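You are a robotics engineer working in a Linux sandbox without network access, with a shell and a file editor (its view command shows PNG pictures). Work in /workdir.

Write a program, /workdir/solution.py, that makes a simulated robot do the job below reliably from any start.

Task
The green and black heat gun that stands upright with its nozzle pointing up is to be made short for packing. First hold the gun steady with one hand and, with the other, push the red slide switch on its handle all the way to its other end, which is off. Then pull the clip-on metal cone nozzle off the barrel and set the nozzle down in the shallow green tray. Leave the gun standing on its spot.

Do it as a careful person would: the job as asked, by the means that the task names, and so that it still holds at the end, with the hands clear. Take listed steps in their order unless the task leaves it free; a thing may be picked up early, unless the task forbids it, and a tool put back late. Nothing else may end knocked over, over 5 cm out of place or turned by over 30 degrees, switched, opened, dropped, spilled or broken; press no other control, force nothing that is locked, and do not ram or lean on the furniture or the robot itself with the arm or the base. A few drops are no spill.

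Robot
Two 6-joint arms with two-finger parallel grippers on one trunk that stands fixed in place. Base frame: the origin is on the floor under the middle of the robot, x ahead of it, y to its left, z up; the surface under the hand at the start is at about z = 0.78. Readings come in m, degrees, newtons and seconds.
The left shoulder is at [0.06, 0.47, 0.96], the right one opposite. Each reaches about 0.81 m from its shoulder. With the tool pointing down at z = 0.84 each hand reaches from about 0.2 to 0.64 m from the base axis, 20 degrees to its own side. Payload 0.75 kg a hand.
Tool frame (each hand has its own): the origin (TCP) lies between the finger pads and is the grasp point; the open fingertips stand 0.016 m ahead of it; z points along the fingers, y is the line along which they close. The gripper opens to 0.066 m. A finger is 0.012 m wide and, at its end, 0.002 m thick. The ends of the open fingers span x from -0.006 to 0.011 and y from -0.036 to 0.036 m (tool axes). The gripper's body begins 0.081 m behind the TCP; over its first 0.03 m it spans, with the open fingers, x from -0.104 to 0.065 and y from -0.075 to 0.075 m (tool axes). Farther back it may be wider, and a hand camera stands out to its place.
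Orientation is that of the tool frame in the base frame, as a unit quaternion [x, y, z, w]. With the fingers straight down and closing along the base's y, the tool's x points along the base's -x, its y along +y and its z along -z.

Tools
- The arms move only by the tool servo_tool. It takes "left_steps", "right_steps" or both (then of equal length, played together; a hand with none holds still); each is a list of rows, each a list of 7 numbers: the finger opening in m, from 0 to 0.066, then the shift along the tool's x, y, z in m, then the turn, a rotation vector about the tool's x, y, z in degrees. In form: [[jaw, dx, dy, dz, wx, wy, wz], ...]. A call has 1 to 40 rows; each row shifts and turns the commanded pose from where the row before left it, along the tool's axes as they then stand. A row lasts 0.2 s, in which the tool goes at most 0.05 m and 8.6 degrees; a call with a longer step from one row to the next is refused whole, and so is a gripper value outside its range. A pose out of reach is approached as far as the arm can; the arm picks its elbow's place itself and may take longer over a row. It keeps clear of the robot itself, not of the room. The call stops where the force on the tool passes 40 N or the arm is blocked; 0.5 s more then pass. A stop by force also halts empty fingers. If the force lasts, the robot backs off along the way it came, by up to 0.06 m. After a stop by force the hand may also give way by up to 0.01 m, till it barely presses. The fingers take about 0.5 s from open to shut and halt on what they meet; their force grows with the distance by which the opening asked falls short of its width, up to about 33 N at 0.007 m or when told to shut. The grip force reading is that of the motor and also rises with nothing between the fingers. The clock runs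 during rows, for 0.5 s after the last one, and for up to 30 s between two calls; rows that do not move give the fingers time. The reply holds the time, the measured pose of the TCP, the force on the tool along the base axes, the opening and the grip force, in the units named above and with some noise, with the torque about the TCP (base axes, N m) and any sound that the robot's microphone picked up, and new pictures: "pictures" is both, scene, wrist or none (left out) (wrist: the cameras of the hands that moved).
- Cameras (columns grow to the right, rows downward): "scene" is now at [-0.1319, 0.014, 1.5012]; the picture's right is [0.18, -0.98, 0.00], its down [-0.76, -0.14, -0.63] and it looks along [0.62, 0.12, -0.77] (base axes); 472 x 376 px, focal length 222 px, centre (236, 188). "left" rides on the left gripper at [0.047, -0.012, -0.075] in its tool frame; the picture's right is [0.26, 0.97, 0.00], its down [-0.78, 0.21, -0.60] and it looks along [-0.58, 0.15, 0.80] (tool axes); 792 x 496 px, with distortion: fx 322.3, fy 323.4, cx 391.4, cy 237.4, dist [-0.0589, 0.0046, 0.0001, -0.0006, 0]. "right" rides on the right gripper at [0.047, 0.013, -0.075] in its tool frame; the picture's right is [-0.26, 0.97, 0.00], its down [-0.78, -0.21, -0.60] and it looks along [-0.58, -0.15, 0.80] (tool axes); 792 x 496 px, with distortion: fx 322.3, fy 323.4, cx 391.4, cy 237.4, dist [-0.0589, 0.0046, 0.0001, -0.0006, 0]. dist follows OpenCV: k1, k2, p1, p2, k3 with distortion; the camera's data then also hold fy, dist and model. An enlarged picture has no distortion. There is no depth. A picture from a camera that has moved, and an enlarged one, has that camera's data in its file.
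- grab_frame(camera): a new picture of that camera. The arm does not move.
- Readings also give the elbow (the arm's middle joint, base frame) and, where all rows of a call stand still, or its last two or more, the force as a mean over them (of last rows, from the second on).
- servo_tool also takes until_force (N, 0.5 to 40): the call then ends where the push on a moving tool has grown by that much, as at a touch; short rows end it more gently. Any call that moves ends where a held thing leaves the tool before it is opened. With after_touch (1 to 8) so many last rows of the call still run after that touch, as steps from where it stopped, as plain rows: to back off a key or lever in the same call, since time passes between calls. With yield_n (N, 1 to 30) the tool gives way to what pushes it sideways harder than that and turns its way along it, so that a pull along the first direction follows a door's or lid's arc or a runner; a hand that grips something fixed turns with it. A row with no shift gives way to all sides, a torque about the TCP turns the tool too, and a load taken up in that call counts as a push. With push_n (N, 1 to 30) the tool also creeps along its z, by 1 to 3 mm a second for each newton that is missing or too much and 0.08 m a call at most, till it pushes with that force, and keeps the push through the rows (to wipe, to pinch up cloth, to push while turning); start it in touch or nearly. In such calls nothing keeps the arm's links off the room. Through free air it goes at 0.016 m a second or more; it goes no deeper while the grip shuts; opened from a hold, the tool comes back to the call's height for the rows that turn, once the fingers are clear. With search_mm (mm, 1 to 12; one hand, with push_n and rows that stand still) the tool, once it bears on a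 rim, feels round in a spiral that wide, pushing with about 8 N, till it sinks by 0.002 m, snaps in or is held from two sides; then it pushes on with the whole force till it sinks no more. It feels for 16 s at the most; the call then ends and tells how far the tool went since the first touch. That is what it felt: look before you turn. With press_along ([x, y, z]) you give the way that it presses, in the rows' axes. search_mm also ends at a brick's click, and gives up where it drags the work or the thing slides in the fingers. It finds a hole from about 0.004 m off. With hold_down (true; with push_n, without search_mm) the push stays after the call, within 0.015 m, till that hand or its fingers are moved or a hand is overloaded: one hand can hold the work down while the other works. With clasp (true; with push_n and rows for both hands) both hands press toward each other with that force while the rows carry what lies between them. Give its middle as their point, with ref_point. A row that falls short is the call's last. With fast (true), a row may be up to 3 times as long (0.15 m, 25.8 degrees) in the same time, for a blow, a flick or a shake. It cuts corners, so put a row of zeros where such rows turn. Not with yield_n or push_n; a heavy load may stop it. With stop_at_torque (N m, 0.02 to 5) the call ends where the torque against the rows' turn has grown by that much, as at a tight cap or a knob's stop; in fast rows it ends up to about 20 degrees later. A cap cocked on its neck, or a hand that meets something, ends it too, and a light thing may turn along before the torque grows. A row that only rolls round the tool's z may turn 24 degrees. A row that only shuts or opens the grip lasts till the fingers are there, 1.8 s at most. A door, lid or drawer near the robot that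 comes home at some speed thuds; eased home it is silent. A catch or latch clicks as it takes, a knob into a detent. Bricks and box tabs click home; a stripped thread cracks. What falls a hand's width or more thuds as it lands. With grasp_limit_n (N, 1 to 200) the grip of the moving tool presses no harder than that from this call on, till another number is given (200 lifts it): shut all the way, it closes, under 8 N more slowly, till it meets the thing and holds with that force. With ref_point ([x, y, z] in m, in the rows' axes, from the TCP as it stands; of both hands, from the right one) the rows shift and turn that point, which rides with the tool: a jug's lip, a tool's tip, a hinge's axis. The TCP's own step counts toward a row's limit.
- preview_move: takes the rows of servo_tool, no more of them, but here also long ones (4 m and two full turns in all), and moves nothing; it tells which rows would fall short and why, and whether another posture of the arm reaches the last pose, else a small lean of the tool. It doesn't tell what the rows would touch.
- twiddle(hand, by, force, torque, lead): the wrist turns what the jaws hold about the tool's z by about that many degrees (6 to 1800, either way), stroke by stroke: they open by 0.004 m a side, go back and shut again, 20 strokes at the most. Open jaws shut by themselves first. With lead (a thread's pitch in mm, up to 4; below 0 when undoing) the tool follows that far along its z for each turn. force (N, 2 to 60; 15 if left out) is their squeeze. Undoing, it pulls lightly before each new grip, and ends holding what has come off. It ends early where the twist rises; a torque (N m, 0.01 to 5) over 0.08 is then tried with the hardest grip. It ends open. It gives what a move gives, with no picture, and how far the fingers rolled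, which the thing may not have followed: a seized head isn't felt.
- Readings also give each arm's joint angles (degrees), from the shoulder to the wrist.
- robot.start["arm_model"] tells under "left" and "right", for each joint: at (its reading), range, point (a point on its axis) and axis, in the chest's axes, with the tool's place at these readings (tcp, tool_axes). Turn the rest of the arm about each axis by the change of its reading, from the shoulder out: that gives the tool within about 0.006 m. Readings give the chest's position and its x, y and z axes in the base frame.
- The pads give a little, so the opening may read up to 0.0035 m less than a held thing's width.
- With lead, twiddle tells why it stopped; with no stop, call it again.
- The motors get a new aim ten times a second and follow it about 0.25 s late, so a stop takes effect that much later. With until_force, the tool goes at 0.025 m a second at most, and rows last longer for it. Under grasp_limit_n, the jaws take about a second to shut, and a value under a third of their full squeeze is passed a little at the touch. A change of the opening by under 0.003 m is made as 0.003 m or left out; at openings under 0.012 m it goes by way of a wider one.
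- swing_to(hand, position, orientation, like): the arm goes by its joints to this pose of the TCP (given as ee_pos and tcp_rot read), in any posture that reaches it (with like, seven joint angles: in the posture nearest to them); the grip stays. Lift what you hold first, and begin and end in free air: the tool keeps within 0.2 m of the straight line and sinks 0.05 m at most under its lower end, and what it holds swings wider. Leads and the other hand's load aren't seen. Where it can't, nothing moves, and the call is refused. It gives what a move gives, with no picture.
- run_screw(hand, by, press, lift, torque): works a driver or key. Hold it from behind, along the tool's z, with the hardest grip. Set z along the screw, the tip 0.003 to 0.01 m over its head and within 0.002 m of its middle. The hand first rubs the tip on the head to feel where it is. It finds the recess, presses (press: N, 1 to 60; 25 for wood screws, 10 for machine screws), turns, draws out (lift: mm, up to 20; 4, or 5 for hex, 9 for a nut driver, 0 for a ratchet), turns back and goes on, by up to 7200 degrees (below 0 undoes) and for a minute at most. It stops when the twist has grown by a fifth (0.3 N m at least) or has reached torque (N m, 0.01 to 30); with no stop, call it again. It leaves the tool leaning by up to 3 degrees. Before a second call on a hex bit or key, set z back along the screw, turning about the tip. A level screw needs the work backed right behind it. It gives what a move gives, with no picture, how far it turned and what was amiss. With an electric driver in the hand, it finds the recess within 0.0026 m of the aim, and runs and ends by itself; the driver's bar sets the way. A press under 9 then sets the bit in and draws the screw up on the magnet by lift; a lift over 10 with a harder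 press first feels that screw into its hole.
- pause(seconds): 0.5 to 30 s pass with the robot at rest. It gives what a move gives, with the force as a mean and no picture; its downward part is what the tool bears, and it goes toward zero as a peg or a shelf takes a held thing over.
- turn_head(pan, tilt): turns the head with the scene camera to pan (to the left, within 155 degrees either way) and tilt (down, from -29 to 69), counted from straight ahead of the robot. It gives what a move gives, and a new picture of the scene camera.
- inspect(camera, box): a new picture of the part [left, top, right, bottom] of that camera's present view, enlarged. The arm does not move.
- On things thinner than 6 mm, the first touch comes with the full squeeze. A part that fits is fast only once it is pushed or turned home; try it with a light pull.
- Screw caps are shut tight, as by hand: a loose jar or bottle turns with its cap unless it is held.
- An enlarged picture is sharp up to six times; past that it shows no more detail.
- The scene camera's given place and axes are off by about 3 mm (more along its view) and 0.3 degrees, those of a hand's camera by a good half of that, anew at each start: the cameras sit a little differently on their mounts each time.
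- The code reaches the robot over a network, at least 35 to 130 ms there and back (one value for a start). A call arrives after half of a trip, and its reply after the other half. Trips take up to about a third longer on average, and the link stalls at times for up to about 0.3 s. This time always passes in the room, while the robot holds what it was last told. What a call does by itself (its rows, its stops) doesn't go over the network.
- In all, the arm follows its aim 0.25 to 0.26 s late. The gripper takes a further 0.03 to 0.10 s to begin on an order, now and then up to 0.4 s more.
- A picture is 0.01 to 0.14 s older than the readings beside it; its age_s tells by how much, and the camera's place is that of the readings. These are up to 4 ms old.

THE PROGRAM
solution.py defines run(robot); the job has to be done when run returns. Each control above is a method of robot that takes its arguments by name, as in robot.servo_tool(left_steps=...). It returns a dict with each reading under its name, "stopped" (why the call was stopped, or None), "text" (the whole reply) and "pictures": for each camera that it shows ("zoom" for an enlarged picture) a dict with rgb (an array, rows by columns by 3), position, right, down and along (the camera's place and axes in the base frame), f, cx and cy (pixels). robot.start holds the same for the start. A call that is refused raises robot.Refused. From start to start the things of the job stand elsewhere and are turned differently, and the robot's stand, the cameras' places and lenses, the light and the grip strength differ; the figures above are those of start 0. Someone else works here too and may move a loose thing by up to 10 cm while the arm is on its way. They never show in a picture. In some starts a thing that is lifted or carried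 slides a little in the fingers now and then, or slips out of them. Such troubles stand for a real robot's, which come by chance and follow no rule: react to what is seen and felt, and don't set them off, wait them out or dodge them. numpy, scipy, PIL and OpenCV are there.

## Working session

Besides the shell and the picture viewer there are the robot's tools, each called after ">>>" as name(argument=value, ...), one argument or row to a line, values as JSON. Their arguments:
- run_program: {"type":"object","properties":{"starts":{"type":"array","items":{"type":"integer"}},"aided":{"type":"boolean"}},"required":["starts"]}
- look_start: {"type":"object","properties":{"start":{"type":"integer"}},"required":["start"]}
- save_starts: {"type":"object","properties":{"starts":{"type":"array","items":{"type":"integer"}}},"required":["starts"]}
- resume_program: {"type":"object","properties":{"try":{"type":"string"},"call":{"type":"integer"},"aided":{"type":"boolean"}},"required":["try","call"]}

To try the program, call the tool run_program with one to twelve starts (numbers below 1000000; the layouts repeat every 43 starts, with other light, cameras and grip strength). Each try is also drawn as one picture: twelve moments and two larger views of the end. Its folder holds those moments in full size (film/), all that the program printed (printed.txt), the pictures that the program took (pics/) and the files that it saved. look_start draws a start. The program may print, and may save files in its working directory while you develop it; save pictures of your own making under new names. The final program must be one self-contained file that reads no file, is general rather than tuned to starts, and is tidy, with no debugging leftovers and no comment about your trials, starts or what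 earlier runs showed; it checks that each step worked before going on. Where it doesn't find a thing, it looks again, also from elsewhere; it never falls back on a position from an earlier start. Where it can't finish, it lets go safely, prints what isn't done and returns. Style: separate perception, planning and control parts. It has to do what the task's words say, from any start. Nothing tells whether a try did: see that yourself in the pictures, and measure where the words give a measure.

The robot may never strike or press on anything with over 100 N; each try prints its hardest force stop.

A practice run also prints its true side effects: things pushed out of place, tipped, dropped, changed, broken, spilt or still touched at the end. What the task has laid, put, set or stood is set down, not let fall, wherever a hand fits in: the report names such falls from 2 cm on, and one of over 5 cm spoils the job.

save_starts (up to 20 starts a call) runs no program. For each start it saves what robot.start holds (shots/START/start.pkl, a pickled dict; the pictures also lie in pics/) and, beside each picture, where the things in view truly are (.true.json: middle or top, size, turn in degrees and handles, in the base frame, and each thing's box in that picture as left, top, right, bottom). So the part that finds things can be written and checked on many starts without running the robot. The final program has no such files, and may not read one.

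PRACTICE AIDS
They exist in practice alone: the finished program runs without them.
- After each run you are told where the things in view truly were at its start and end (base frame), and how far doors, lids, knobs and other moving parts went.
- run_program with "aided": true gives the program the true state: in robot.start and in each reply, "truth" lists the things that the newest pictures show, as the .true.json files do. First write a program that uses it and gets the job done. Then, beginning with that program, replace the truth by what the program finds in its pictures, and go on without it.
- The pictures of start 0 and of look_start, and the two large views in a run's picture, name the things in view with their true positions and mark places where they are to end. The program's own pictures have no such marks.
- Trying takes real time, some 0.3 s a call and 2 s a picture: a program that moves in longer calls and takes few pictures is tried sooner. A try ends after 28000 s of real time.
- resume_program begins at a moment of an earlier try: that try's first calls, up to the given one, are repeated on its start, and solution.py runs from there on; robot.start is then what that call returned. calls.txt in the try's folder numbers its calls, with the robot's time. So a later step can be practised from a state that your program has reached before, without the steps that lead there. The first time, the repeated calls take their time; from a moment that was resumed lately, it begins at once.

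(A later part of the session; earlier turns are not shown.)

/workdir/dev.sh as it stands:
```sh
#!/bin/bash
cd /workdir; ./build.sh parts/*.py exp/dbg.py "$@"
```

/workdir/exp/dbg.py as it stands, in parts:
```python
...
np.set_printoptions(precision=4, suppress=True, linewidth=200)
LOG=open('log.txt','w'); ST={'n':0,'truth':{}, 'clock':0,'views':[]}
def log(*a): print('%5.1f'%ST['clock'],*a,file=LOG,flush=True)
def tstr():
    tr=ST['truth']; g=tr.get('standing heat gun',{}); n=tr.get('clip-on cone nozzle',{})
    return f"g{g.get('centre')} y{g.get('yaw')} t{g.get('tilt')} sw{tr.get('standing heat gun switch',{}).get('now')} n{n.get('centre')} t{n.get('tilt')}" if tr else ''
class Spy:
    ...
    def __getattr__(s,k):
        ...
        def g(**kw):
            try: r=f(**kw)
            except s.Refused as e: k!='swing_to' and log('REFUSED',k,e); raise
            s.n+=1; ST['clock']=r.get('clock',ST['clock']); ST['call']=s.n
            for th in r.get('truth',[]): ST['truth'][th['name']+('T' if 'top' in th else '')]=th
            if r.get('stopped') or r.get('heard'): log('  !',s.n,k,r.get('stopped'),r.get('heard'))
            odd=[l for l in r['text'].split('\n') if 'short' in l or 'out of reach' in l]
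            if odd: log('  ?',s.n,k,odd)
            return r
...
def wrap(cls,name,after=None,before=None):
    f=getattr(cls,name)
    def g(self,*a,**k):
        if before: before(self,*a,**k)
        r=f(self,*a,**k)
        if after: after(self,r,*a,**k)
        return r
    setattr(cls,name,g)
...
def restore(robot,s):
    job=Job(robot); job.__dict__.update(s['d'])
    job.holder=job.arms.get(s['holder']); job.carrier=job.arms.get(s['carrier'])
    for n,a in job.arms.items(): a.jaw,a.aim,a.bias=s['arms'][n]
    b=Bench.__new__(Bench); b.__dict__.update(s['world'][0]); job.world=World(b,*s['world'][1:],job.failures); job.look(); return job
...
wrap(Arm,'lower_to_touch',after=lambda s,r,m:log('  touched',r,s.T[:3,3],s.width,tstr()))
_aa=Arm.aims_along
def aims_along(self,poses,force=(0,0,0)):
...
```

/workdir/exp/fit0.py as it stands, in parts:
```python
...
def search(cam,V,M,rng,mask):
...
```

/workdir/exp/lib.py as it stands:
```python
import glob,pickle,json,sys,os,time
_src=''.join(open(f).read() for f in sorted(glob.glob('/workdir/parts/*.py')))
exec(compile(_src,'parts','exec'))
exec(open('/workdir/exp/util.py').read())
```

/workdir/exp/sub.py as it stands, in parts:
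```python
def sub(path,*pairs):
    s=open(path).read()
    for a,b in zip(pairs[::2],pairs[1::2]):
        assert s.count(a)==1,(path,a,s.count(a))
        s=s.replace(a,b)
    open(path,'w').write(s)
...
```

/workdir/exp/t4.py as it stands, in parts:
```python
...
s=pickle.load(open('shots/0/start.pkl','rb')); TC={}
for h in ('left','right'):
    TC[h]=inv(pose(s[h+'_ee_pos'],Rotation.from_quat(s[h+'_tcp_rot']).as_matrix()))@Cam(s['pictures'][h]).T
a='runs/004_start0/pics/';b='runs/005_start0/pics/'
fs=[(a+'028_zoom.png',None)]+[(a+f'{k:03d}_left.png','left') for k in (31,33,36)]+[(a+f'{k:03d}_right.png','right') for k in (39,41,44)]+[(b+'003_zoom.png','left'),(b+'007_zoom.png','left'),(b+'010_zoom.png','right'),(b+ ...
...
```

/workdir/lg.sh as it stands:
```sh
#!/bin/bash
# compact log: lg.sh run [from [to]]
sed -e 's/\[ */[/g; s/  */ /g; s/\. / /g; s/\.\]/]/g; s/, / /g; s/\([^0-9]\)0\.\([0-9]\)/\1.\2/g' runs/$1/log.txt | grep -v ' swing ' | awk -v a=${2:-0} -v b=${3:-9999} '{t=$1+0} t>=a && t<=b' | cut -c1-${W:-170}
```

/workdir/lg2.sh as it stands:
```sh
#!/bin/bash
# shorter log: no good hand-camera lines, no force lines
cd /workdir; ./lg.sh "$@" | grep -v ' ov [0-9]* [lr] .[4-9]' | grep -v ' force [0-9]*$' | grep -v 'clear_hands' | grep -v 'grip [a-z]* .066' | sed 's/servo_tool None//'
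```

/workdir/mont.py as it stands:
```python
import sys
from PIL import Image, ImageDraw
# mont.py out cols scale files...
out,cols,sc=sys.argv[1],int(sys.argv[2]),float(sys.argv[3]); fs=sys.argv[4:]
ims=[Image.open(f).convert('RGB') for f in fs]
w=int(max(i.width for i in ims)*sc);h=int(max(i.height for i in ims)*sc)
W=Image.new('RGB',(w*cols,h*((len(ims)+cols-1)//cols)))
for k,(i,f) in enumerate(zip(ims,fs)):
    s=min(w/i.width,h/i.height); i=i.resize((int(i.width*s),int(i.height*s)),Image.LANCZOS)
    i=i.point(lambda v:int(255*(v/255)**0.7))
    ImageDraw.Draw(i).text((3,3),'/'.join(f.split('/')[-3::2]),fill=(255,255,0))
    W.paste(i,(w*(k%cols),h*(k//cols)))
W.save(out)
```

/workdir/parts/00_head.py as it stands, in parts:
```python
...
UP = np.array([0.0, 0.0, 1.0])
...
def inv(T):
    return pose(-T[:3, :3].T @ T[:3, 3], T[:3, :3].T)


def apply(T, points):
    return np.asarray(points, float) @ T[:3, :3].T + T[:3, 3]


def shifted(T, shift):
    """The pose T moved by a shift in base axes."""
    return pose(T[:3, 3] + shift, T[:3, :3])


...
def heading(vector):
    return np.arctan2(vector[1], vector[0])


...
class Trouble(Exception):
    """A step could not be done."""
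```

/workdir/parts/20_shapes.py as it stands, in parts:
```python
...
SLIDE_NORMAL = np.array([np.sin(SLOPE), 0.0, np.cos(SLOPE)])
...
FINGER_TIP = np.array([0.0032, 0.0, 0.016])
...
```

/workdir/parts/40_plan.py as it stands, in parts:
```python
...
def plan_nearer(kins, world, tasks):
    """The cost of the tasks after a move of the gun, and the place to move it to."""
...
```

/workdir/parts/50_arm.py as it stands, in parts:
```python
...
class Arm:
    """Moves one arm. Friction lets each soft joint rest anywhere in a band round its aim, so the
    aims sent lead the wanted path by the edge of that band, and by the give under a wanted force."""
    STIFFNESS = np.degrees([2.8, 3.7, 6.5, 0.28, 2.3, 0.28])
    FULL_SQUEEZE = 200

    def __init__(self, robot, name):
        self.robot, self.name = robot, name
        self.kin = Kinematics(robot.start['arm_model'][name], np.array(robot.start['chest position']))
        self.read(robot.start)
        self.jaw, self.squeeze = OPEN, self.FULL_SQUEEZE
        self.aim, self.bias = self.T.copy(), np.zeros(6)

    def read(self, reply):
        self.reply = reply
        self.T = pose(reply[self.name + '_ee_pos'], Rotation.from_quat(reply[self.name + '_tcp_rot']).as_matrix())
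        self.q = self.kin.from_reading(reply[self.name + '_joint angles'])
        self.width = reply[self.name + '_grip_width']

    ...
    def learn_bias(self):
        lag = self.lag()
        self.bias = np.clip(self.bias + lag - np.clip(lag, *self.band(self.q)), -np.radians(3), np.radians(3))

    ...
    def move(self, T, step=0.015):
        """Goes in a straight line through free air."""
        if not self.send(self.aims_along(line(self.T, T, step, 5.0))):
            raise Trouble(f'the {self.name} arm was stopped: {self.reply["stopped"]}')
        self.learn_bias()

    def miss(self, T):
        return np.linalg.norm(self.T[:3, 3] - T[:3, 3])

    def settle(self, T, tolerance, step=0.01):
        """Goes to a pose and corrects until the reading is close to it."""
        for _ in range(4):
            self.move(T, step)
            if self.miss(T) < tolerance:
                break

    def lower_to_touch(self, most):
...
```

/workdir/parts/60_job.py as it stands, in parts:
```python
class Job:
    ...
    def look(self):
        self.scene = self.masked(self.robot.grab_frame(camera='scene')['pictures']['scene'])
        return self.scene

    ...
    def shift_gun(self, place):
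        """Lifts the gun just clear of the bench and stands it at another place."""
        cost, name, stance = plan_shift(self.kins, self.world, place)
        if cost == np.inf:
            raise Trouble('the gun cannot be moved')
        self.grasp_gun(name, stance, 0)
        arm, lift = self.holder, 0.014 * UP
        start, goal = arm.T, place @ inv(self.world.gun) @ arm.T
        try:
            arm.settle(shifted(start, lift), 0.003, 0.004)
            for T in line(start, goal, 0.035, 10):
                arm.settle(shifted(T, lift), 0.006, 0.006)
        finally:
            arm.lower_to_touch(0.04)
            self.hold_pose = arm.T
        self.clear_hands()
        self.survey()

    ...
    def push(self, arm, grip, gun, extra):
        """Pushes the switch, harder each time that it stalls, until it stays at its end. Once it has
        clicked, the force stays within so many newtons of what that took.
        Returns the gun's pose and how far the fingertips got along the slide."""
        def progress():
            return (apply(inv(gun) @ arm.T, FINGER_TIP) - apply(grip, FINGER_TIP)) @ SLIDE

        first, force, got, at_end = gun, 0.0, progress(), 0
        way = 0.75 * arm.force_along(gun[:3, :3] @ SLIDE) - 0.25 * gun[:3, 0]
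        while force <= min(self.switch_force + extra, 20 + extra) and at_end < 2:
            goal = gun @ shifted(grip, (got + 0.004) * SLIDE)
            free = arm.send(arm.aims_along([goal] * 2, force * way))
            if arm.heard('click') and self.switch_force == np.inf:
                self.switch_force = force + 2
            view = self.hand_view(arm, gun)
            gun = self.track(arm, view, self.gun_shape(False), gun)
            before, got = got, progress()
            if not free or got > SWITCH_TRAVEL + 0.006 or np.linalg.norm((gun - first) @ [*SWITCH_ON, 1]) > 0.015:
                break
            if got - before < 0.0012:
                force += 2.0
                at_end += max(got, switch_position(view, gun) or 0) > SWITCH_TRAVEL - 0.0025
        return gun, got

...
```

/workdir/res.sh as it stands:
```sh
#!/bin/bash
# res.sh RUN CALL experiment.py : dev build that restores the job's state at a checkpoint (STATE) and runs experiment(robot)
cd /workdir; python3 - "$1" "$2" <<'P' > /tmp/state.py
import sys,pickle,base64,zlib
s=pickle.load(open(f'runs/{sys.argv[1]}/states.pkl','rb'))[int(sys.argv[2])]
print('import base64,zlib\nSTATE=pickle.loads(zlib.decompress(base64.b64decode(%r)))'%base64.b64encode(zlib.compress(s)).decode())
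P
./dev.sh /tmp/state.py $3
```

View /workdir/runs/028_start8/film.png

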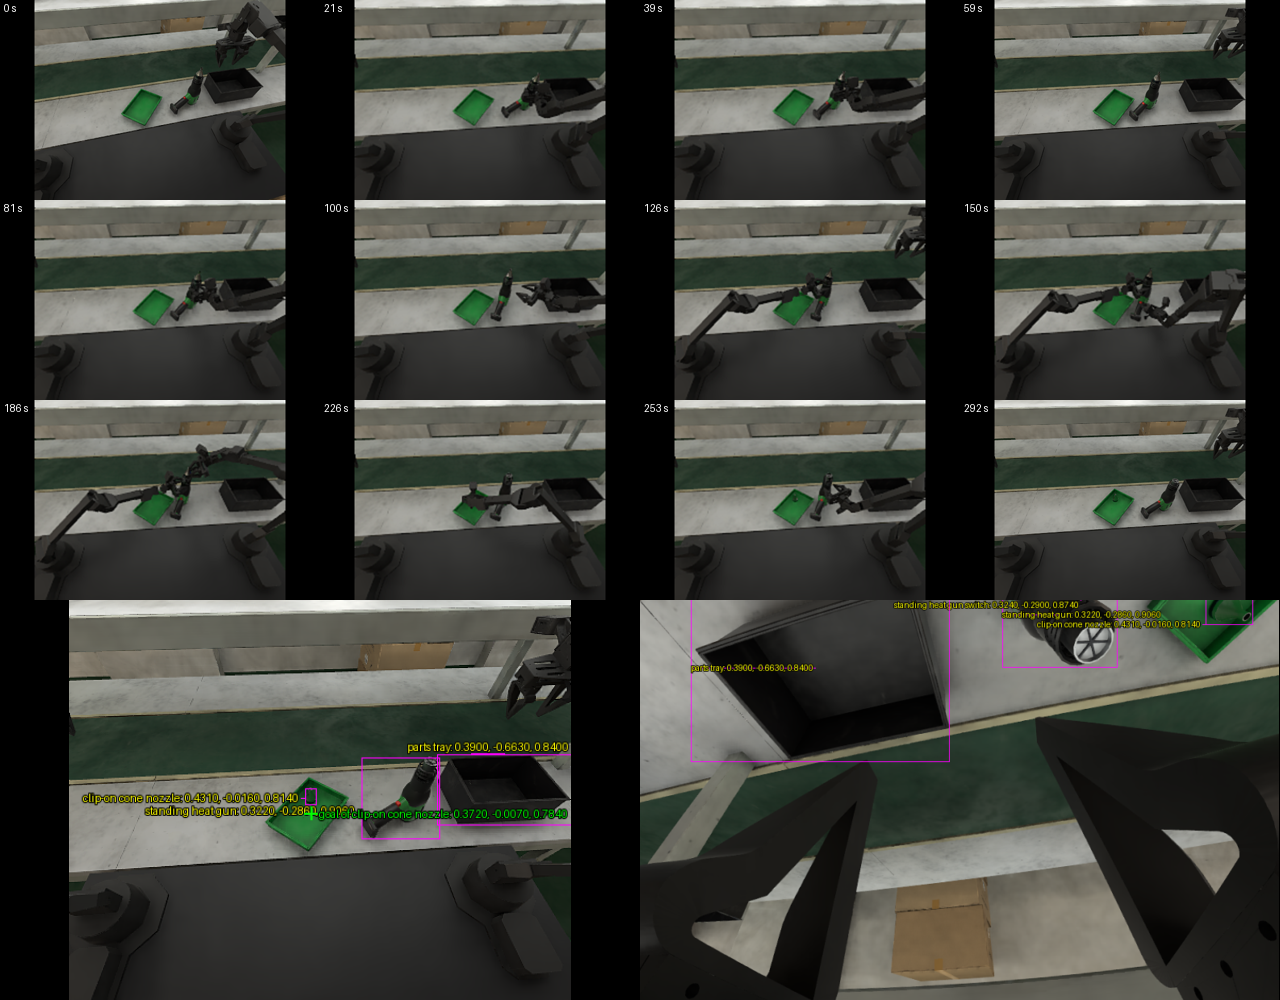

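```bash
cd /workdir && python3 mont.py /tmp/m.png 3 0.6 runs/028_start14/ov0{13,15,16,18,20,22}.jpg; ls runs/028_start8 runs/028_start8/film | head -40 | tr '\n' ' '; cat exp/t28.py | head -40
```

```text
runs/028_start8: calls.txt film film.png log.txt ov001.jpg ov002.jpg ov003.jpg ov004.jpg ov005.jpg ov006.jpg ov007.jpg ov008.jpg ov009.jpg ov010.jpg ov011.jpg ov012.jpg ov013.jpg ov014.jpg ov015.jpg ov016.jpg ov017.jpg ov018.jpg ov019.jpg ov020.jpg ov021.jpg ov022.jpg ov023.jpg ov024.jpg ov025.jpg ov026.jpg ov027.jpg ov028.jpg ov029.jpg ov030.jpg ov031.jpg ov032.jpg ov033.jpg ov034.jpg ov035.jpg exec(open('exp/lib.py').read())
switch = pose(SWITCH_ON, np.column_stack([SLIDE, np.cross(SLIDE_NORMAL, SLIDE), SLIDE_NORMAL]))
for run in sys.argv[1:]:
    print(run); out=[]
    for v in pickle.load(open(f'runs/{run}/views.pkl','rb')):
        if v['width']<0.004:
            H=inv(v['place']@switch)@v['hand']; tip=apply(H,FINGER_TIP); low=apply(H,np.vstack(finger_pieces(0.0)[::3]))[:,2].min()
            if tip[0]>-0.018 and tip[2]<0.012: out.append('%d:%.1f/%.1f/%.1f'%(v['n'],*(1000*tip[:2]),1000*low))
    print('  '.join(out))
```

View /tmp/m.png

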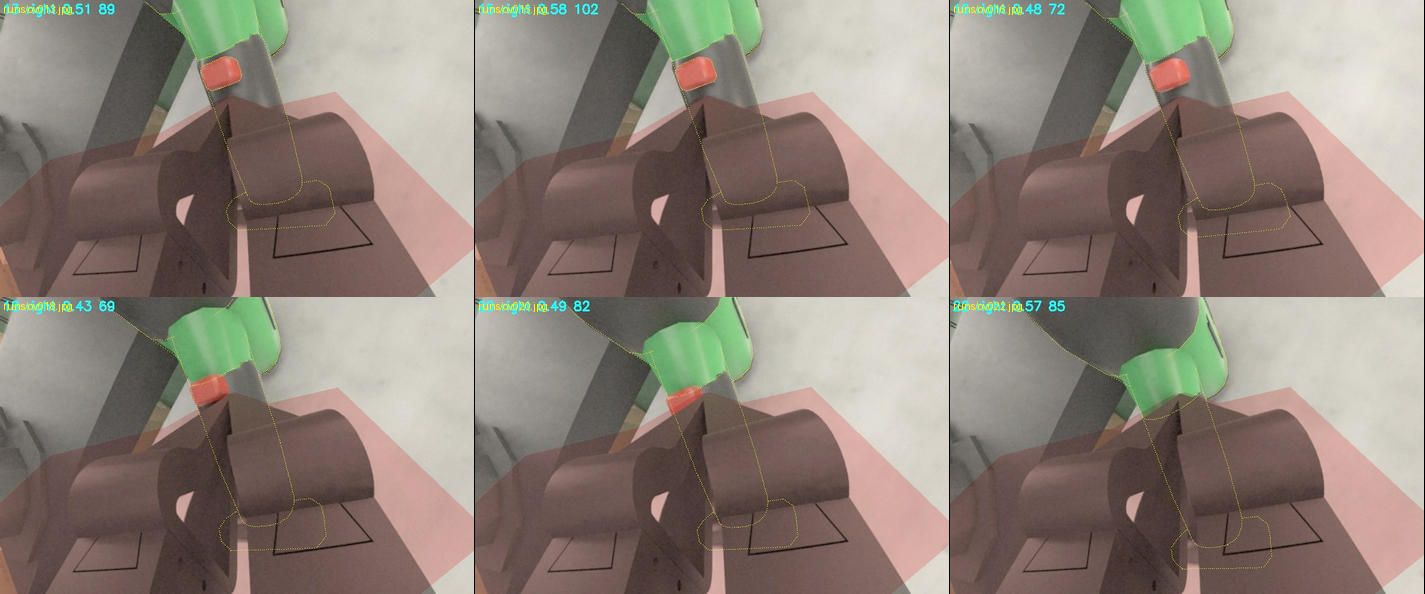

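```bash
cd /workdir && python3 exp/t28.py 027_start5 028_start12 028_start14 028_start0 028_start1 028_start8 028_start6; for r in 028_start12 028_start14 028_start0 028_start1 028_start8 028_start6; do echo $r; ./lg.sh $r | awk '/approach/{a=$0; f=""} /fingers/{f=f $3 $4 $5 $6" "} /grip [a-z]* .0 .0 /{p=1; print a, f} p&&/ ov /{printf "%s ", substr($0,index($0," F ")+3,index(substr($0,index($0," F ")),"]")-3)} /pushed/{p=0; print ""}' | cut -c1-400; done
```

```text
027_start5
13:-16.0/0.4/-4.5  14:-12.4/1.3/-5.2  15:-11.0/-0.2/-5.8  16:-10.1/5.1/-5.4  17:-6.4/1.4/-3.2  18:-3.6/0.4/-5.8  19:-3.2/1.9/-7.2  20:2.0/-4.1/2.7  21:4.8/7.8/-1.8  22:5.5/9.8/-2.3  23:5.8/10.7/-2.8
028_start12
21:-16.2/0.2/-4.3  22:-11.0/0.6/-4.6  23:-6.8/2.0/-4.7  24:-1.9/1.2/-5.0  25:2.6/2.8/-5.1  26:6.3/2.1/-4.9  27:7.1/5.2/-5.4  28:7.0/4.9/-5.0
028_start14
13:-18.0/1.6/-2.0  14:-17.7/1.5/-2.3  15:-18.0/1.3/-2.0  16:-16.4/1.8/-5.1  17:-14.0/-1.6/-7.0  18:-5.1/-6.9/-7.5  19:0.8/-8.6/-3.6  20:1.5/-9.4/-3.1  21:4.7/-10.7/-3.3  22:13.0/-13.1/-6.1  25:-16.7/-1.8/8.6  26:-12.1/0.0/-4.3  27:-8.8/-0.4/-2.9  28:-5.2/0.5/-5.0  29:-4.4/2.3/-4.9  30:2.9/0.2/-3.5  31:3.6/0.4/-2.7  32:3.6/-1.8/-2.2
028_start0
13:-17.3/-0.5/-3.0  14:-17.5/-0.3/-1.7  15:-15.7/-0.2/-1.6  16:-13.4/2.2/-1.4  17:-9.5/-0.3/-0.4  18:-8.4/-0.4/-0.3  19:-5.7/-1.4/-0.4  20:-2.8/-1.5/-0.0  21:-2.6/-1.7/-0.1  22:-0.4/-2.0/-0.1  23:0.2/-1.8/0.1  24:0.4/-2.0/-0.3  25:0.9/-2.0/0.2
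028_start1
13:-17.2/0.5/-3.9  14:-16.8/-1.1/-4.0  15:-16.0/-1.0/-3.8  16:-11.2/-1.2/-3.7  17:-6.2/-1.5/-3.3  18:-0.4/-1.8/-3.1  19:0.8/-2.0/-3.6  20:1.1/-2.4/-3.3  21:1.6/2.0/-0.4  22:2.7/2.7/-0.0
028_start8
30:-17.2/-1.9/-1.6  31:-16.1/-0.6/-3.5  32:-13.0/0.2/-4.2  33:-11.9/0.0/-4.0  34:-11.6/-1.1/-3.2  35:-2.8/0.5/-3.2  36:2.2/1.1/-3.7  37:2.6/0.4/-3.2  38:2.0/-1.0/-3.3  39:4.7/-1.4/-4.0  40:4.8/-2.7/-3.8
028_start6
14:-14.7/-0.6/-3.6  15:-12.1/-2.3/-4.0  16:-9.0/-2.0/-4.0  17:-7.3/-2.7/-3.5  18:-6.6/-2.5/-2.9  19:-5.4/-4.5/-2.9  20:-3.5/-2.8/-2.1  21:0.1/-2.4/-2.4  22:0.5/-4.2/-2.6  23:4.0/-5.9/-4.1  24:6.6/-4.4/-3.4  25:8.1/-3.1/-3.4  26:8.2/-3.7/-3.4  27:8.3/-4.7/-3.8
028_start12
 77.8 approach left .1(az-37 p35 r40) q[75 41 79 -71 32 52] [2.21.5]21 [-2.8.3-3.3]63 
[2 -1 4] [-4 14 4] [-5 14 4] [-5 14 4] [-5 14 5] [-4 11 5] [-5 18 4] [-4 19 3] [-4 19 5] [-5 19 3] [-6 27 5] [-2 12 -5] 
028_start14
 29.4 approach right .0(az148 p45 r-160) q[27 28 99 38 82 65] [.1-.5-2.7]76 [1.11.21.1]55 
[-15 -5 -1] [16 6 -4] [13 4 -1] [4 0 5] [-8 -14 14] [14 -14 20] [-7 -28 24] [-2 -28 20] [-4 -24 17] [1 -12 3] [20 -4 4] [27 -6 9] [27 -4 7] [23 -0 3] 

028_start0
 27.7 approach left .0(az-44 p15 r-40) q[60 37 104 26 -39 24] [1.9-1.1-.4]69 [-.8-1.41.6]44 
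[2 -3 7] [-7 11 6] [5 -8 -7] [-8 12 6] [5 -14 -7] [-5 2 -7] [-14 14 10] [-14 11 7] [-6 2 -5] [-15 13 8] [-13 8 7] [-5 -4 7] [-12 5 7] [-6 -2 8] [-13 3 6] [-20 11 6] [-12 -3 9] 
028_start1
 25.2 approach right .0(az27 p25 r-40) q[35 10 150 10 -45 -44] [3.4.33.6]58 [2.12.41.1]56 
[-1 2 12] [-8 -7 10] [-9 -6 8] [10 4 -13] [-8 -6 7] [-3 -7 -13] [-4 -10 -11] [-8 -6 -10] [-5 -8 -7] [-5 -9 -9] [-2 -12 -10] [3 -8 10] [0 -8 10] [-14 -17 6] 
028_start8
126.9 approach right .0(az31 p15 r60) q[63 20 150 34 -66 54] [-.9-1.8.8]44 [-1.5-2.4-1.8]50 
[2 1 7] [-2 -6 10] [-3 -6 7] [-4 -7 6] [-5 -8 7] [3 6 -11] [-3 -4 -12] [-0 7 -14] [-6 0 -10] [-6 -4 3] [-2 8 -10] [-4 10 -14] [-7 12 -16] [-12 5 -16] [-15 -0 6] 
028_start6
 27.1 approach left .1(az-80 p15 r40) q[59 39 99 -35 -37 -16] [3.6.5-.6]30 [-2.7-21.9]43 
[1 -3 7] [-6 11 5] [6 -8 -8] [5 -10 -10] [-6 12 6] [-8 10 8] [-7 9 7] [-9 10 7] [-6 7 8] [-0 1 -7] [-4 2 -0] [-10 13 6] [-13 16 6] [-6 3 -7] [-3 1 -8] [-6 8 -6] [-10 11 -6] [-15 17 8] 
```

```bash
cd /workdir && python3 - <<'P'
s=open('exp/dbg.py').read()
s=s.replace("LOG=open('log.txt','w');","MOV=open('moves.txt','w'); LOG=open('log.txt','w');")
s=s.replace("            if r.get('stopped') or r.get('heard')","""            for h in ('left','right'):
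                if h+'_steps' in kw: print(s.n,'%.1f'%ST['clock'],h[0],len(kw[h+'_steps']),np.round(r[h+'_ee_pos'],4),np.round(r[h+'_joint angles'],1)[[0,1,3,4,5,6]],'F',np.round(r[h+'_contact_force']),r[h+'_grip_width'],np.round(1000*np.sum(np.array(kw[h+'_steps'])[:,1:4],axis=0),1),file=MOV,flush=True)
            if r.get('stopped') or r.get('heard')""")
open('exp/dbg.py','w').write(s)
P
cat > /tmp/e.py <<'P'

def experiment(robot):
    job=restore(robot,STATE)
    cost,place=plan_nearer(job.kins,job.world,[switch_pushes,nozzle_pulls]); log('place',place[:2,3],np.degrees(heading(place[:,0]))+90)
    ls=Arm.settle
    def settle(self,T,*a):
        ls(self,T,*a)
        if job.holder: job.look(); log('settled',self.T[:3,3],'want',T[:3,3],'bias',np.round(np.degrees(self.bias),1),self.width,tstr())
    Arm.settle=settle
    job.shift_gun(place)
P
./res.sh 028_start8 4 /tmp/e.py
```

```text
(no output)
```

>>> resume_program(
  try="028_start8",
  call=4,
  aided=true,
)

```text
start 8: the program ran to its end; ended at 52 s after 45 calls; force stops 0; side effects: none; picture: runs/029_start8/film.png
truly, at the start (base frame, m): standing heat gun middle [0.327, -0.29, 0.906], turned -160.0 degrees; standing heat gun switch middle [0.324, -0.28, 0.868], slid to 0.016 (shut 0.0, open 0.016); clip-on cone nozzle middle [0.35, -0.351, 1.046], turned -160.0 degrees; passed tray top [0.371, -0.007, 0.784], turned 142.0 degrees; parts tray middle [0.39, -0.663, 0.84], turned 89.0 degrees
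truly, at the end (base frame, m): standing heat gun middle [0.327, -0.171, 0.906], turned -135.0 degrees; standing heat gun switch middle [0.319, -0.163, 0.868], slid to 0.016 (shut 0.0, open 0.016); clip-on cone nozzle middle [0.373, -0.217, 1.046], turned -135.0 degrees; passed tray top [0.371, -0.007, 0.784], turned 142.0 degrees; parts tray middle [0.39, -0.663, 0.84], turned 89.0 degrees
truly, parts that move: standing heat gun switch slides from 0 (shut) to 16 (open) mm: 16 at the start, 16 to 16 on the way, 16 at the end
```

```bash
cd /workdir && W=220 ./lg2.sh 029_start8; tail -28 runs/029_start8/moves.txt | sed 's/  */ /g'
```

```text
 .0 place [.3739 -.2062] 225.2560002986903
 .0 shift_gun call 1
 .0 approach right .6(az-7 p12 r0) q[56 -4 156 71 -67 -27]
 .0 fingers [-1.7 -1.7 -1.2] 72
 12.4 fingers [-1.3 -1.8 -1.7] 72
 20.6 arrived call 17 g[.327 -.29 .906] y-160.0 t0 sw.016 n[.35 -.351 1.046] t0
 22.1 grip right .0 .0584 32.6 g[.327 -.292 .906] y-160.0 t0 sw.016 n[.349 -.353 1.046] t0
 23.2 press right [0 0 0] z .9619 [0 -2 0] .0584 g[.327 -.292 .906] y-160.0 t0 sw.016 n[.349 -.353 1.046] t0
 23.2 scene ov 7 .76 141 [.3484 -.3485] yaw 199.8 g[.327 -.292 .906] y-160.0 t0 sw.016 n[.349 -.353 1.046] t0
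 26.5 settled [.347 -.3588 .9768] want [.347 -.3594 .9759] bias [.1 1.1 0 .4 .2 -.4] .0584 g[.327 -.291 .921] y-160.0 t0 sw.016 n[.349 -.352 1.062] t0
 28.5 settled [.3526 -.3319 .978 ] want [.3531 -.3309 .9759] bias [.1 .5 .1 .6 .1 -.4] .0584 g[.327 -.266 .922] y-155.0 t1 sw.016 n[.353 -.326 1.063] t1
 31.1 settled [.3599 -.3003 .9799] want [.3591 -.3023 .9759] bias [0 .1 .1 .5 .1 -.4] .054 g[.324 -.237 .906] y-152.0 t0 sw.016 n[.355 -.295 1.046] t0
 33.0 settled [.3669 -.2731 .98 ] want [.3652 -.2738 .9759] bias [0 -.1 .1 .5 -.3 -.2] .054 g[.326 -.214 .906] y-147.0 t0 sw.016 n[.362 -.268 1.047] t0
 34.9 settled [.3736 -.2447 .9802] want [.3712 -.2452 .9759] bias [0 -.3 .1 .6 -.4 -.2] .054 g[.328 -.19 .907] y-142.0 t1 sw.016 n[.369 -.24 1.047] t1
 36.8 settled [.3803 -.2156 .9807] want [.3773 -.2167 .9759] bias [0 -.3 .1 .6 -.6 -.2] .054 g[.329 -.166 .907] y-137.0 t1 sw.016 n[.376 -.212 1.047] t2
 39.8 touched True [.3812 -.2137 .9808] .054 g[.33 -.165 .907] y-137.0 t2 sw.016 n[.377 -.21 1.047] t2
 40.8 press right [0 0 0] z .9811 [0 1 -4] .054 g[.33 -.165 .907] y-137.0 t2 sw.016 n[.377 -.21 1.047] t2
 41.8 press right [0 0 0] z .9811 [-2 -3 -4] .054 g[.33 -.165 .907] y-137.0 t2 sw.016 n[.377 -.21 1.047] t2
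 50.8 survey call 43
 51.8 scene ov 8 .74 193 [.3716 -.2118] yaw 225.1 g[.327 -.171 .906] y-135.0 t0 sw.016 n[.373 -.217 1.046] t0
 51.8 end cpu 5 g[.327 -.171 .906] y-135.0 t0 sw.016 n[.373 -.217 1.046] t0
7 13.6 r 2 [ 0.2556 -0.3346 0.9782] [ 89.4 -13.9 158.8 102. -83.6 -34.8] F [3. 1. 5.] 0.066 [ 1.3 -1.2 0.2]
9 15.5 r 5 [ 0.2894 -0.3542 0.9781] [ 75.6 -17.2 160.9 92.2 -75.7 -35.7] F [ 1. 11. -6.] 0.066 [ -9.9 -15.5 34.5]
11 17.0 r 4 [ 0.3133 -0.356 0.9707] [ 66.9 -12.6 160.5 83.2 -71.8 -31.1] F [-6. -9. 3.] 0.066 [ 1.8 5. 26.5]
13 18.3 r 3 [ 0.3302 -0.357 0.9685] [ 61.2 -10.5 159.5 77.7 -69.2 -29.4] F [-8. -7. 3.] 0.066 [-0.4 1. 17.3]
15 19.6 r 3 [ 0.3475 -0.3587 0.9618] [ 55.9 -6.5 158.5 71.4 -68. -24.9] F [-8. -8. 4.] 0.066 [ 2.9 0.4 18.1]
16 20.6 r 2 [ 0.3473 -0.3592 0.962 ] [ 55.9 -6.4 158.6 71.3 -68.4 -24.7] F [ 7. 6. -2.] 0.066 [-2.2 -4. -3.1]
18 22.1 r 3 [ 0.3471 -0.3592 0.9621] [ 56. -6.4 158.6 71.4 -68.4 -24.9] F [ 5. 4. -3.] 0.0584 [0. 0. 0.]
20 23.2 r 2 [ 0.347 -0.3594 0.9619] [ 56. -6.4 158.6 71.4 -68.4 -25. ] F [ 0. -2. 0.] 0.0584 [0.2 1.6 1.3]
22 25.3 r 5 [ 0.3462 -0.3612 0.9699] [ 56. -9.6 158. 73.9 -66.9 -30.7] F [ 1. 1. -22.] 0.0584 [-17.1 1.6 -2.4]
23 26.5 r 3 [ 0.347 -0.3588 0.9768] [ 56. -10.8 157.9 73.3 -66.8 -30.1] F [ -0. 5. -18.] 0.0584 [-6.8 1.7 -0.7]
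25 28.5 r 6 [ 0.3526 -0.3319 0.978 ] [ 56.8 -9. 155.9 69.5 -64.8 -29.1] F [-6. -9. -2.] 0.0584 [ 6.8 30.3 3.8]
27 31.1 r 7 [ 0.3599 -0.3003 0.9799] [ 57.2 -6.7 153. 64.6 -62.3 -28. ] F [-5. -9. 2.] 0.054 [ 2.5 29.6 6.6]
29 33.0 r 6 [ 0.3669 -0.2731 0.98 ] [ 56.9 -4.2 150.3 59.9 -60. -26.8] F [-8. -8. 5.] 0.054 [ 2.3 26.9 9.1]
31 34.9 r 6 [ 0.3736 -0.2447 0.9802] [ 56.5 -2.1 147.3 55.1 -56.7 -26.1] F [-6. -9. 6.] 0.054 [ 1.3 27. 11.1]
33 36.8 r 6 [ 0.3803 -0.2156 0.9807] [ 55.8 0.4 144.1 49.1 -53.8 -24.2] F [-6. -9. 5.] 0.054 [ 0.4 26.4 13.1]
35 37.8 r 2 [ 0.3805 -0.2143 0.9808] [ 55.9 1. 144. 48.6 -54.8 -23.6] F [-1. -7. 13.] 0.054 [ 3.7 -0.7 0.1]
36 38.8 r 2 [ 0.3812 -0.2136 0.9808] [ 55.7 1.2 144.1 47.6 -54.9 -23. ] F [-4. -1. 14.] 0.054 [ 4.4 -2.2 0.5]
37 39.8 r 2 [ 0.3812 -0.2137 0.9808] [ 55.7 1.2 144.1 47.6 -54.9 -23. ] F [ 1. 2. 12.] 0.054 [ 4.2 -0.6 -1.3]
38 40.8 r 2 [ 0.3811 -0.2136 0.9811] [ 55.7 1.1 144.1 47.7 -54.9 -23.1] F [ 0. 1. -4.] 0.054 [-22.2 1.8 0.4]
39 41.8 r 2 [ 0.3811 -0.2136 0.9811] [ 55.7 1.1 144. 47.7 -54.8 -23.2] F [-2. -3. -4.] 0.054 [-0.3 0.1 -0.1]
40 43.1 r 3 [ 0.3811 -0.2136 0.9814] [ 55.7 1.1 144. 47.7 -55. -23.2] F [-1. -3. 2.] 0.066 [0. 0. 0.]
41 45.9 r 11 [ 0.2881 -0.244 0.9961] [ 76.2 -13.6 156.1 69.4 -63.8 -33. ] F [ 5. 10. -6.] 0.066 [ -0.2 -1.9 -101.8]
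```

```bash
cd /workdir && cat exp/sub.py && python3 - <<'P'
exec(open('exp/sub.py').read())
sub('parts/50_arm.py','''        """Goes to a pose and corrects until the reading is close to it."""
        for _ in range(4):
            self.move(T, step)
            if self.miss(T) < tolerance:
                break
''','''        """Goes to a pose and corrects until the reading is close to it. If it never gets there,
        something is in the way, and the corrections are dropped so that no force builds up."""
        bias = self.bias
        for _ in range(4):
            self.move(T, step)
            if np.linalg.norm(self.T[:3, 3] - T[:3, 3]) < tolerance:
                return
        self.bias = bias
''')
sub('parts/50_arm.py','''    def miss(self, T):
        return np.linalg.norm(self.T[:3, 3] - T[:3, 3])

''','')
sub('parts/50_arm.py','''-np.radians(3), np.radians(3))''','''-self.MOST_BIAS, self.MOST_BIAS)''')
sub('parts/50_arm.py','''    FULL_SQUEEZE = 200
''','''    MOST_BIAS = np.radians([0.8, 1.4, 0.8, 3.0, 1.2, 3.0])
    FULL_SQUEEZE = 200
''')
sub('parts/60_job.py','''        arm, lift = self.holder, 0.014 * UP
        start, goal = arm.T, place @ inv(self.world.gun) @ arm.T
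''','''        arm, lift = self.holder, 0.012 * UP
        start, goal, width = arm.T, place @ inv(self.world.gun) @ arm.T, arm.width
''')
sub('parts/60_job.py','''                arm.settle(shifted(T, lift), 0.006, 0.006)
''','''                if abs(arm.width - width) > 0.0025:
                    raise Trouble('the gun has slid in the fingers')
                arm.settle(shifted(T, lift), 0.006, 0.006)
''')
sub('parts/60_job.py','''        first, force, got, at_end = gun, 0.0, progress(), 0
''','''        resting = (apply(inv(gun) @ arm.T, FINGER_TIP) - apply(grip, FINGER_TIP)) @ SLIDE_NORMAL
        grip = shifted(grip, np.clip(1.3 * resting, 0, 0.003) * SLIDE_NORMAL)
        first, force, got, at_end = gun, 0.0, progress(), 0
''')
s=open('exp/dbg.py').read()
s=s.replace("_aa=Arm.aims_along","wrap(Arm,'learn_bias',after=lambda s,r:print('   bias',s.name[0],np.round(np.degrees(s.bias),2),file=MOV))\n_aa=Arm.aims_along")
open('exp/dbg.py','w').write(s)
P
./dev.sh
```

```text
def sub(path,*pairs):
    s=open(path).read()
    for a,b in zip(pairs[::2],pairs[1::2]):
        assert s.count(a)==1,(path,a,s.count(a))
        s=s.replace(a,b)
    open(path,'w').write(s)
def between(path,a,b,new):
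    s=open(path).read(); i=s.index(a); j=s.index(b,i+1) if b else len(s)
    open(path,'w').write(s[:i]+new+s[j:])
```

>>> run_program(
  starts=[57,10,18,19,20,22,25,27],
  aided=true,
)

```text
start 57: the program ran to its end; ended at 186 s after 197 calls; force stops 0; side effects: none; picture: runs/030_start57/film.png
truly, at the start (base frame, m): standing heat gun middle [0.308, -0.183, 0.906], turned 43.0 degrees; standing heat gun switch middle [0.315, -0.191, 0.868], slid to 0.016 (shut 0.0, open 0.016); clip-on cone nozzle middle [0.264, -0.135, 1.046], turned 43.0 degrees; passed tray top [0.361, 0.173, 0.784], turned -168.0 degrees
truly, at the end (base frame, m): standing heat gun middle [0.308, -0.185, 0.906], turned 42.0 degrees; standing heat gun switch middle [0.306, -0.182, 0.874], slid to 0.0 (shut 0.0, open 0.016); clip-on cone nozzle middle [0.396, 0.195, 0.814], turned -175.0 degrees; passed tray top [0.363, 0.172, 0.784], turned -169.0 degrees
truly, parts that move: standing heat gun switch slides from 0 (shut) to 16 (open) mm: 16 at the start, -0 to 16 on the way, 0 at the end

start 10: the program ran to its end; ended at 195 s after 191 calls; force stops 1, the hardest at 40 N; side effects: none; picture: runs/030_start10/film.png
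truly, at the start (base frame, m): standing heat gun middle [0.389, -0.134, 0.906], turned -112.0 degrees; standing heat gun switch middle [0.379, -0.13, 0.868], slid to 0.016 (shut 0.0, open 0.016); clip-on cone nozzle middle [0.449, -0.159, 1.046], turned -112.0 degrees; passed tray top [0.524, 0.144, 0.784], turned -100.0 degrees
truly, at the end (base frame, m): standing heat gun middle [0.39, -0.131, 0.906], turned -112.0 degrees; standing heat gun switch middle [0.394, -0.133, 0.874], slid to 0.0 (shut 0.0, open 0.016); clip-on cone nozzle middle [0.555, 0.096, 0.814], turned -122.0 degrees; passed tray top [0.527, 0.139, 0.784], turned -99.0 degrees
truly, parts that move: standing heat gun switch slides from 0 (shut) to 16 (open) mm: 16 at the start, -0 to 16 on the way, 0 at the end

start 18: the program ran to its end; ended at 160 s after 144 calls; force stops 0; side effects: none; picture: runs/030_start18/film.png
truly, at the start (base frame, m): standing heat gun middle [0.481, -0.096, 0.906], turned -46.0 degrees; standing heat gun switch middle [0.473, -0.104, 0.868], slid to 0.016 (shut 0.0, open 0.016); clip-on cone nozzle middle [0.527, -0.051, 1.046], turned -46.0 degrees; passed tray top [0.438, 0.298, 0.784], turned 97.0 degrees; passed tray middle [0.438, 0.298, 0.795], turned 97.0 degrees
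truly, at the end (base frame, m): standing heat gun middle [0.48, -0.098, 0.906], turned -45.0 degrees; standing heat gun switch middle [0.483, -0.095, 0.874], slid to 0.0 (shut 0.0, open 0.016); clip-on cone nozzle middle [0.429, 0.265, 0.814], turned -70.0 degrees; passed tray top [0.439, 0.297, 0.784], turned 97.0 degrees; parts tray middle [0.49, -0.391, 0.84], turned 89.0 degrees
truly, parts that move: standing heat gun switch slides from 0 (shut) to 16 (open) mm: 16 at the start, -0 to 16 on the way, 0 at the end

start 19: the program ran to its end; ended at 209 s after 200 calls; force stops 0; side effects: none; picture: runs/030_start19/film.png
truly, at the start (base frame, m): standing heat gun middle [0.475, -0.026, 0.906], turned -81.0 degrees; standing heat gun switch middle [0.464, -0.028, 0.868], slid to 0.016 (shut 0.0, open 0.016); clip-on cone nozzle middle [0.539, -0.016, 1.046], turned -81.0 degrees; passed tray top [0.376, 0.227, 0.784], turned 73.0 degrees; passed tray middle [0.376, 0.227, 0.795], turned 73.0 degrees
truly, at the end (base frame, m): standing heat gun middle [0.475, -0.027, 0.906], turned -81.0 degrees; standing heat gun switch middle [0.479, -0.026, 0.874], slid to 0.0 (shut 0.0, open 0.016); clip-on cone nozzle middle [0.352, 0.181, 0.814], turned -137.0 degrees; passed tray top [0.378, 0.224, 0.784], turned 73.0 degrees; parts tray middle [0.44, -0.505, 0.84], turned 89.0 degrees
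truly, parts that move: standing heat gun switch slides from 0 (shut) to 16 (open) mm: 16 at the start, -0 to 16 on the way, 0 at the end
trouble: the left camera does not show the work where it should be

start 20: the program ran to its end; ended at 244 s after 232 calls; force stops 0; side effects: none; picture: runs/030_start20/film.png
truly, at the start (base frame, m): standing heat gun middle [0.328, -0.318, 0.906], turned -45.0 degrees; standing heat gun switch middle [0.321, -0.326, 0.868], slid to 0.016 (shut 0.0, open 0.016); clip-on cone nozzle middle [0.374, -0.272, 1.046], turned -45.0 degrees; passed tray top [0.366, 0.03, 0.784], turned 120.0 degrees
truly, at the end (base frame, m): standing heat gun middle [0.328, -0.318, 0.906], turned -45.0 degrees; standing heat gun switch middle [0.331, -0.315, 0.874], slid to 0.0 (shut 0.0, open 0.016); clip-on cone nozzle middle [0.347, 0.072, 0.814], turned -27.0 degrees; passed tray top [0.367, 0.032, 0.784], turned 120.0 degrees; parts tray middle [0.39, -0.666, 0.84], turned 89.0 degrees
truly, parts that move: standing heat gun switch slides from 0 (shut) to 16 (open) mm: 16 at the start, -0 to 16 on the way, 0 at the end

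start 22: the program ran to its end; ended at 148 s after 148 calls; force stops 0; side effects: none; picture: runs/030_start22/film.png
truly, at the start (base frame, m): standing heat gun middle [0.343, -0.182, 0.906], turned -81.0 degrees; standing heat gun switch middle [0.332, -0.183, 0.868], slid to 0.016 (shut 0.0, open 0.016); clip-on cone nozzle middle [0.407, -0.172, 1.046], turned -81.0 degrees; passed tray top [0.445, 0.141, 0.784], turned -68.0 degrees
truly, at the end (base frame, m): standing heat gun middle [0.341, -0.182, 0.906], turned -82.0 degrees; standing heat gun switch middle [0.345, -0.181, 0.874], slid to 0.0 (shut 0.0, open 0.016); clip-on cone nozzle middle [0.44, 0.095, 0.814], turned -91.0 degrees; passed tray top [0.447, 0.142, 0.784], turned -68.0 degrees; parts tray middle [0.39, -0.528, 0.84], turned 89.0 degrees
truly, parts that move: standing heat gun switch slides from 0 (shut) to 16 (open) mm: 16 at the start, -0 to 16 on the way, 0 at the end

start 25: the program ran to its end; ended at 142 s after 134 calls; force stops 0; side effects: none; picture: runs/030_start25/film.png
truly, at the start (base frame, m): standing heat gun middle [0.42, -0.162, 0.906], turned -26.0 degrees; standing heat gun switch middle [0.416, -0.172, 0.868], slid to 0.016 (shut 0.0, open 0.016); clip-on cone nozzle middle [0.449, -0.104, 1.046], turned -26.0 degrees; passed tray top [0.397, 0.126, 0.784], turned -7.0 degrees; parts tray middle [0.39, -0.497, 0.84], turned 89.0 degrees
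truly, at the end (base frame, m): standing heat gun middle [0.423, -0.16, 0.906], turned -27.0 degrees; standing heat gun switch middle [0.425, -0.157, 0.874], slid to 0.0 (shut 0.0, open 0.016); clip-on cone nozzle middle [0.347, 0.11, 0.814], turned -20.0 degrees; passed tray top [0.397, 0.126, 0.784], turned -7.0 degrees; parts tray middle [0.39, -0.497, 0.84], turned 89.0 degrees
truly, parts that move: standing heat gun switch slides from 0 (shut) to 16 (open) mm: 16 at the start, -0 to 16 on the way, 0 at the end

start 27: the program ran to its end; ended at 167 s after 150 calls; force stops 0; side effects: none; picture: runs/030_start27/film.png
truly, at the start (base frame, m): standing heat gun middle [0.327, -0.195, 0.906], turned -34.0 degrees; standing heat gun switch middle [0.321, -0.204, 0.868], slid to 0.016 (shut 0.0, open 0.016); clip-on cone nozzle middle [0.363, -0.141, 1.046], turned -34.0 degrees; passed tray top [0.379, 0.297, 0.784], turned 28.0 degrees; passed tray middle [0.379, 0.297, 0.795], turned 28.0 degrees
truly, at the end (base frame, m): standing heat gun middle [0.329, -0.195, 0.906], turned -34.0 degrees; standing heat gun switch middle [0.331, -0.191, 0.874], slid to 0.0 (shut 0.0, open 0.016); clip-on cone nozzle middle [0.428, 0.299, 0.814], turned 71.0 degrees; passed tray top [0.391, 0.298, 0.784], turned 28.0 degrees; parts tray middle [0.44, -0.47, 0.84], turned 89.0 degrees
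truly, parts that move: standing heat gun switch slides from 0 (shut) to 16 (open) mm: 16 at the start, -0 to 16 on the way, 0 at the end
```

```bash
cd /workdir && cat > rep.py <<'P'
import sys,re,glob,numpy as np
for pat in sys.argv[1:]:
  for d in sorted(glob.glob(f'runs/{pat}*')):
    L=open(d+'/log.txt').read().split('\n'); out=[]; f=0; lastpress=''
    for l in L:
        t=l.split()[0] if l.strip() else ''
        if ' force ' in l and '!' not in l and 'TROUBLE' not in l: f=l.split()[-1]
        if 'shift_gun call' in l: out.append('SHIFT')
        if 'pick_nozzle call' in l: out.append('PICK')
        if 'TROUBLE' in l: out.append(f'[{t} '+l.split('TROUBLE ')[1].split(' g[')[0][:50]+']')
        m=re.search(r'! \d+ \w+ (.*)',l)
        if m:
            if not m[1].startswith('None'): out.append(f'<{t} STOP {m[1][:90]}>')
            elif 'click' in l: out.append(f'c{f}')
            elif 'pop' in l: out.append('pop')
            else: out.append(f'<{t} {m[1][5:]}>')
        if 'pushed' in l: out.append('p%.0f/F%s'%(1000*float(l.split()[-1]),f)); f=0
        m=re.search(r'press \w+ \[ *0\. +0\. +(\d+)\.\]',l)
        if m and out and out[-1]=='pop': out[-1]='pop'+m[1]
        m=re.search(r'approach (\w)\w+ ([\d.]+)',l)
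        if m: out.append(m[1].upper()+m[2])
        m=re.search(r'held ov \d+ (\S+) \d+ tilt (\d+)',l)
        if m: out.append('t'+m[2]+('/'+l.split(' t')[-1] if ' n[' in l else '')+('' if float(m[1])>.4 else '?'))
        if 'touched' in l: out.append('T' if 'True' in l else 'NOTOUCH')
        if 'end cpu' in l: out.append('end'+t)
    print(d[5:],' '.join(out))
P
python3 rep.py 030; python3 - <<'P'
import glob,numpy as np,re
for d in sorted(glob.glob('/workdir/runs/030*')):
    B=np.array([[float(x) for x in re.findall(r'-?\d+\.\d*',l)] for l in open(d+'/moves.txt') if 'bias' in l])
    print(d[-8:],np.percentile(np.abs(B),75,axis=0).round(2),np.abs(B).max(axis=0))
P
```

```text
030_start10 R0.4 L0.1 c3 c3 p13/F14 L3.4 <98.5 STOP stopped in row 4 (left hand): the force on the tool passed its limit at 40 N (the readings> t3/1 t42/38 T t6/0 SHIFT R0.0 T end194.8
030_start18 R2.7 L0.2 c8 c12 p14/F17 L1.7 pop14 t7/1 t42/37 T t40/35 t7/0 end159.2
030_start19 R0.8 L0.3 c16 c16 p20/F20 L1.3 [90.4 the left camera does not show the work where it sh] R0.7 L2.1 pop20 t2/1 t13/14 T t2/0 end209.0
030_start20 SHIFT R0.2 T L0.5 R0.1 c3 c5 p17/F8 R0.0 pop18 t7/1 t16/9 T t14/8 SHIFT R0.3 T end243.5
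030_start22 R0.8 L0.2 c13 c13 p17/F17 L2.7 pop22 t1/1 t38/37 T t37/36 t3/1 end148.1
030_start25 L0.5 R0.2 c8 c11 p17/F14 R0.0 pop16 t3/0 t16/12 T t16/11 end141.6
030_start27 L0.5 R0.1 c0 c0 p17/F3 R0.5 L1.3 pop t6/3? t24/37? T t4/0 end166.4
030_start57 L0.3 R0.0 c5 c7 p20/F9 R0.2 L0.5 pop14 t4/2 t27/23 T t22/18 end185.7
_start10 [0.12 0.5  0.19 0.38 0.39 0.48] [0.29 1.4  0.8  2.83 1.2  1.1 ]
_start18 [0.08 0.24 0.3  0.31 0.24 0.24] [0.18 0.99 0.67 0.69 0.98 0.96]
_start19 [0.08 0.33 0.32 0.43 0.34 0.2 ] [0.51 1.4  0.8  1.2  0.58 0.82]
_start20 [0.16 0.3  0.26 0.37 0.36 0.37] [0.52 1.3  0.51 0.95 1.06 2.66]
_start22 [0.15 0.39 0.3  0.5  0.35 0.37] [0.34 1.27 0.53 1.29 0.49 0.96]
_start25 [0.04 0.19 0.26 0.3  0.37 0.38] [0.19 1.06 0.62 0.72 0.7  0.73]
_start27 [0.24 0.45 0.25 0.47 0.41 0.44] [0.5  1.4  0.69 0.68 0.91 1.03]
_start57 [0.08 0.25 0.4  0.38 0.33 0.28] [0.29 0.95 0.6  0.85 0.66 0.87]
```

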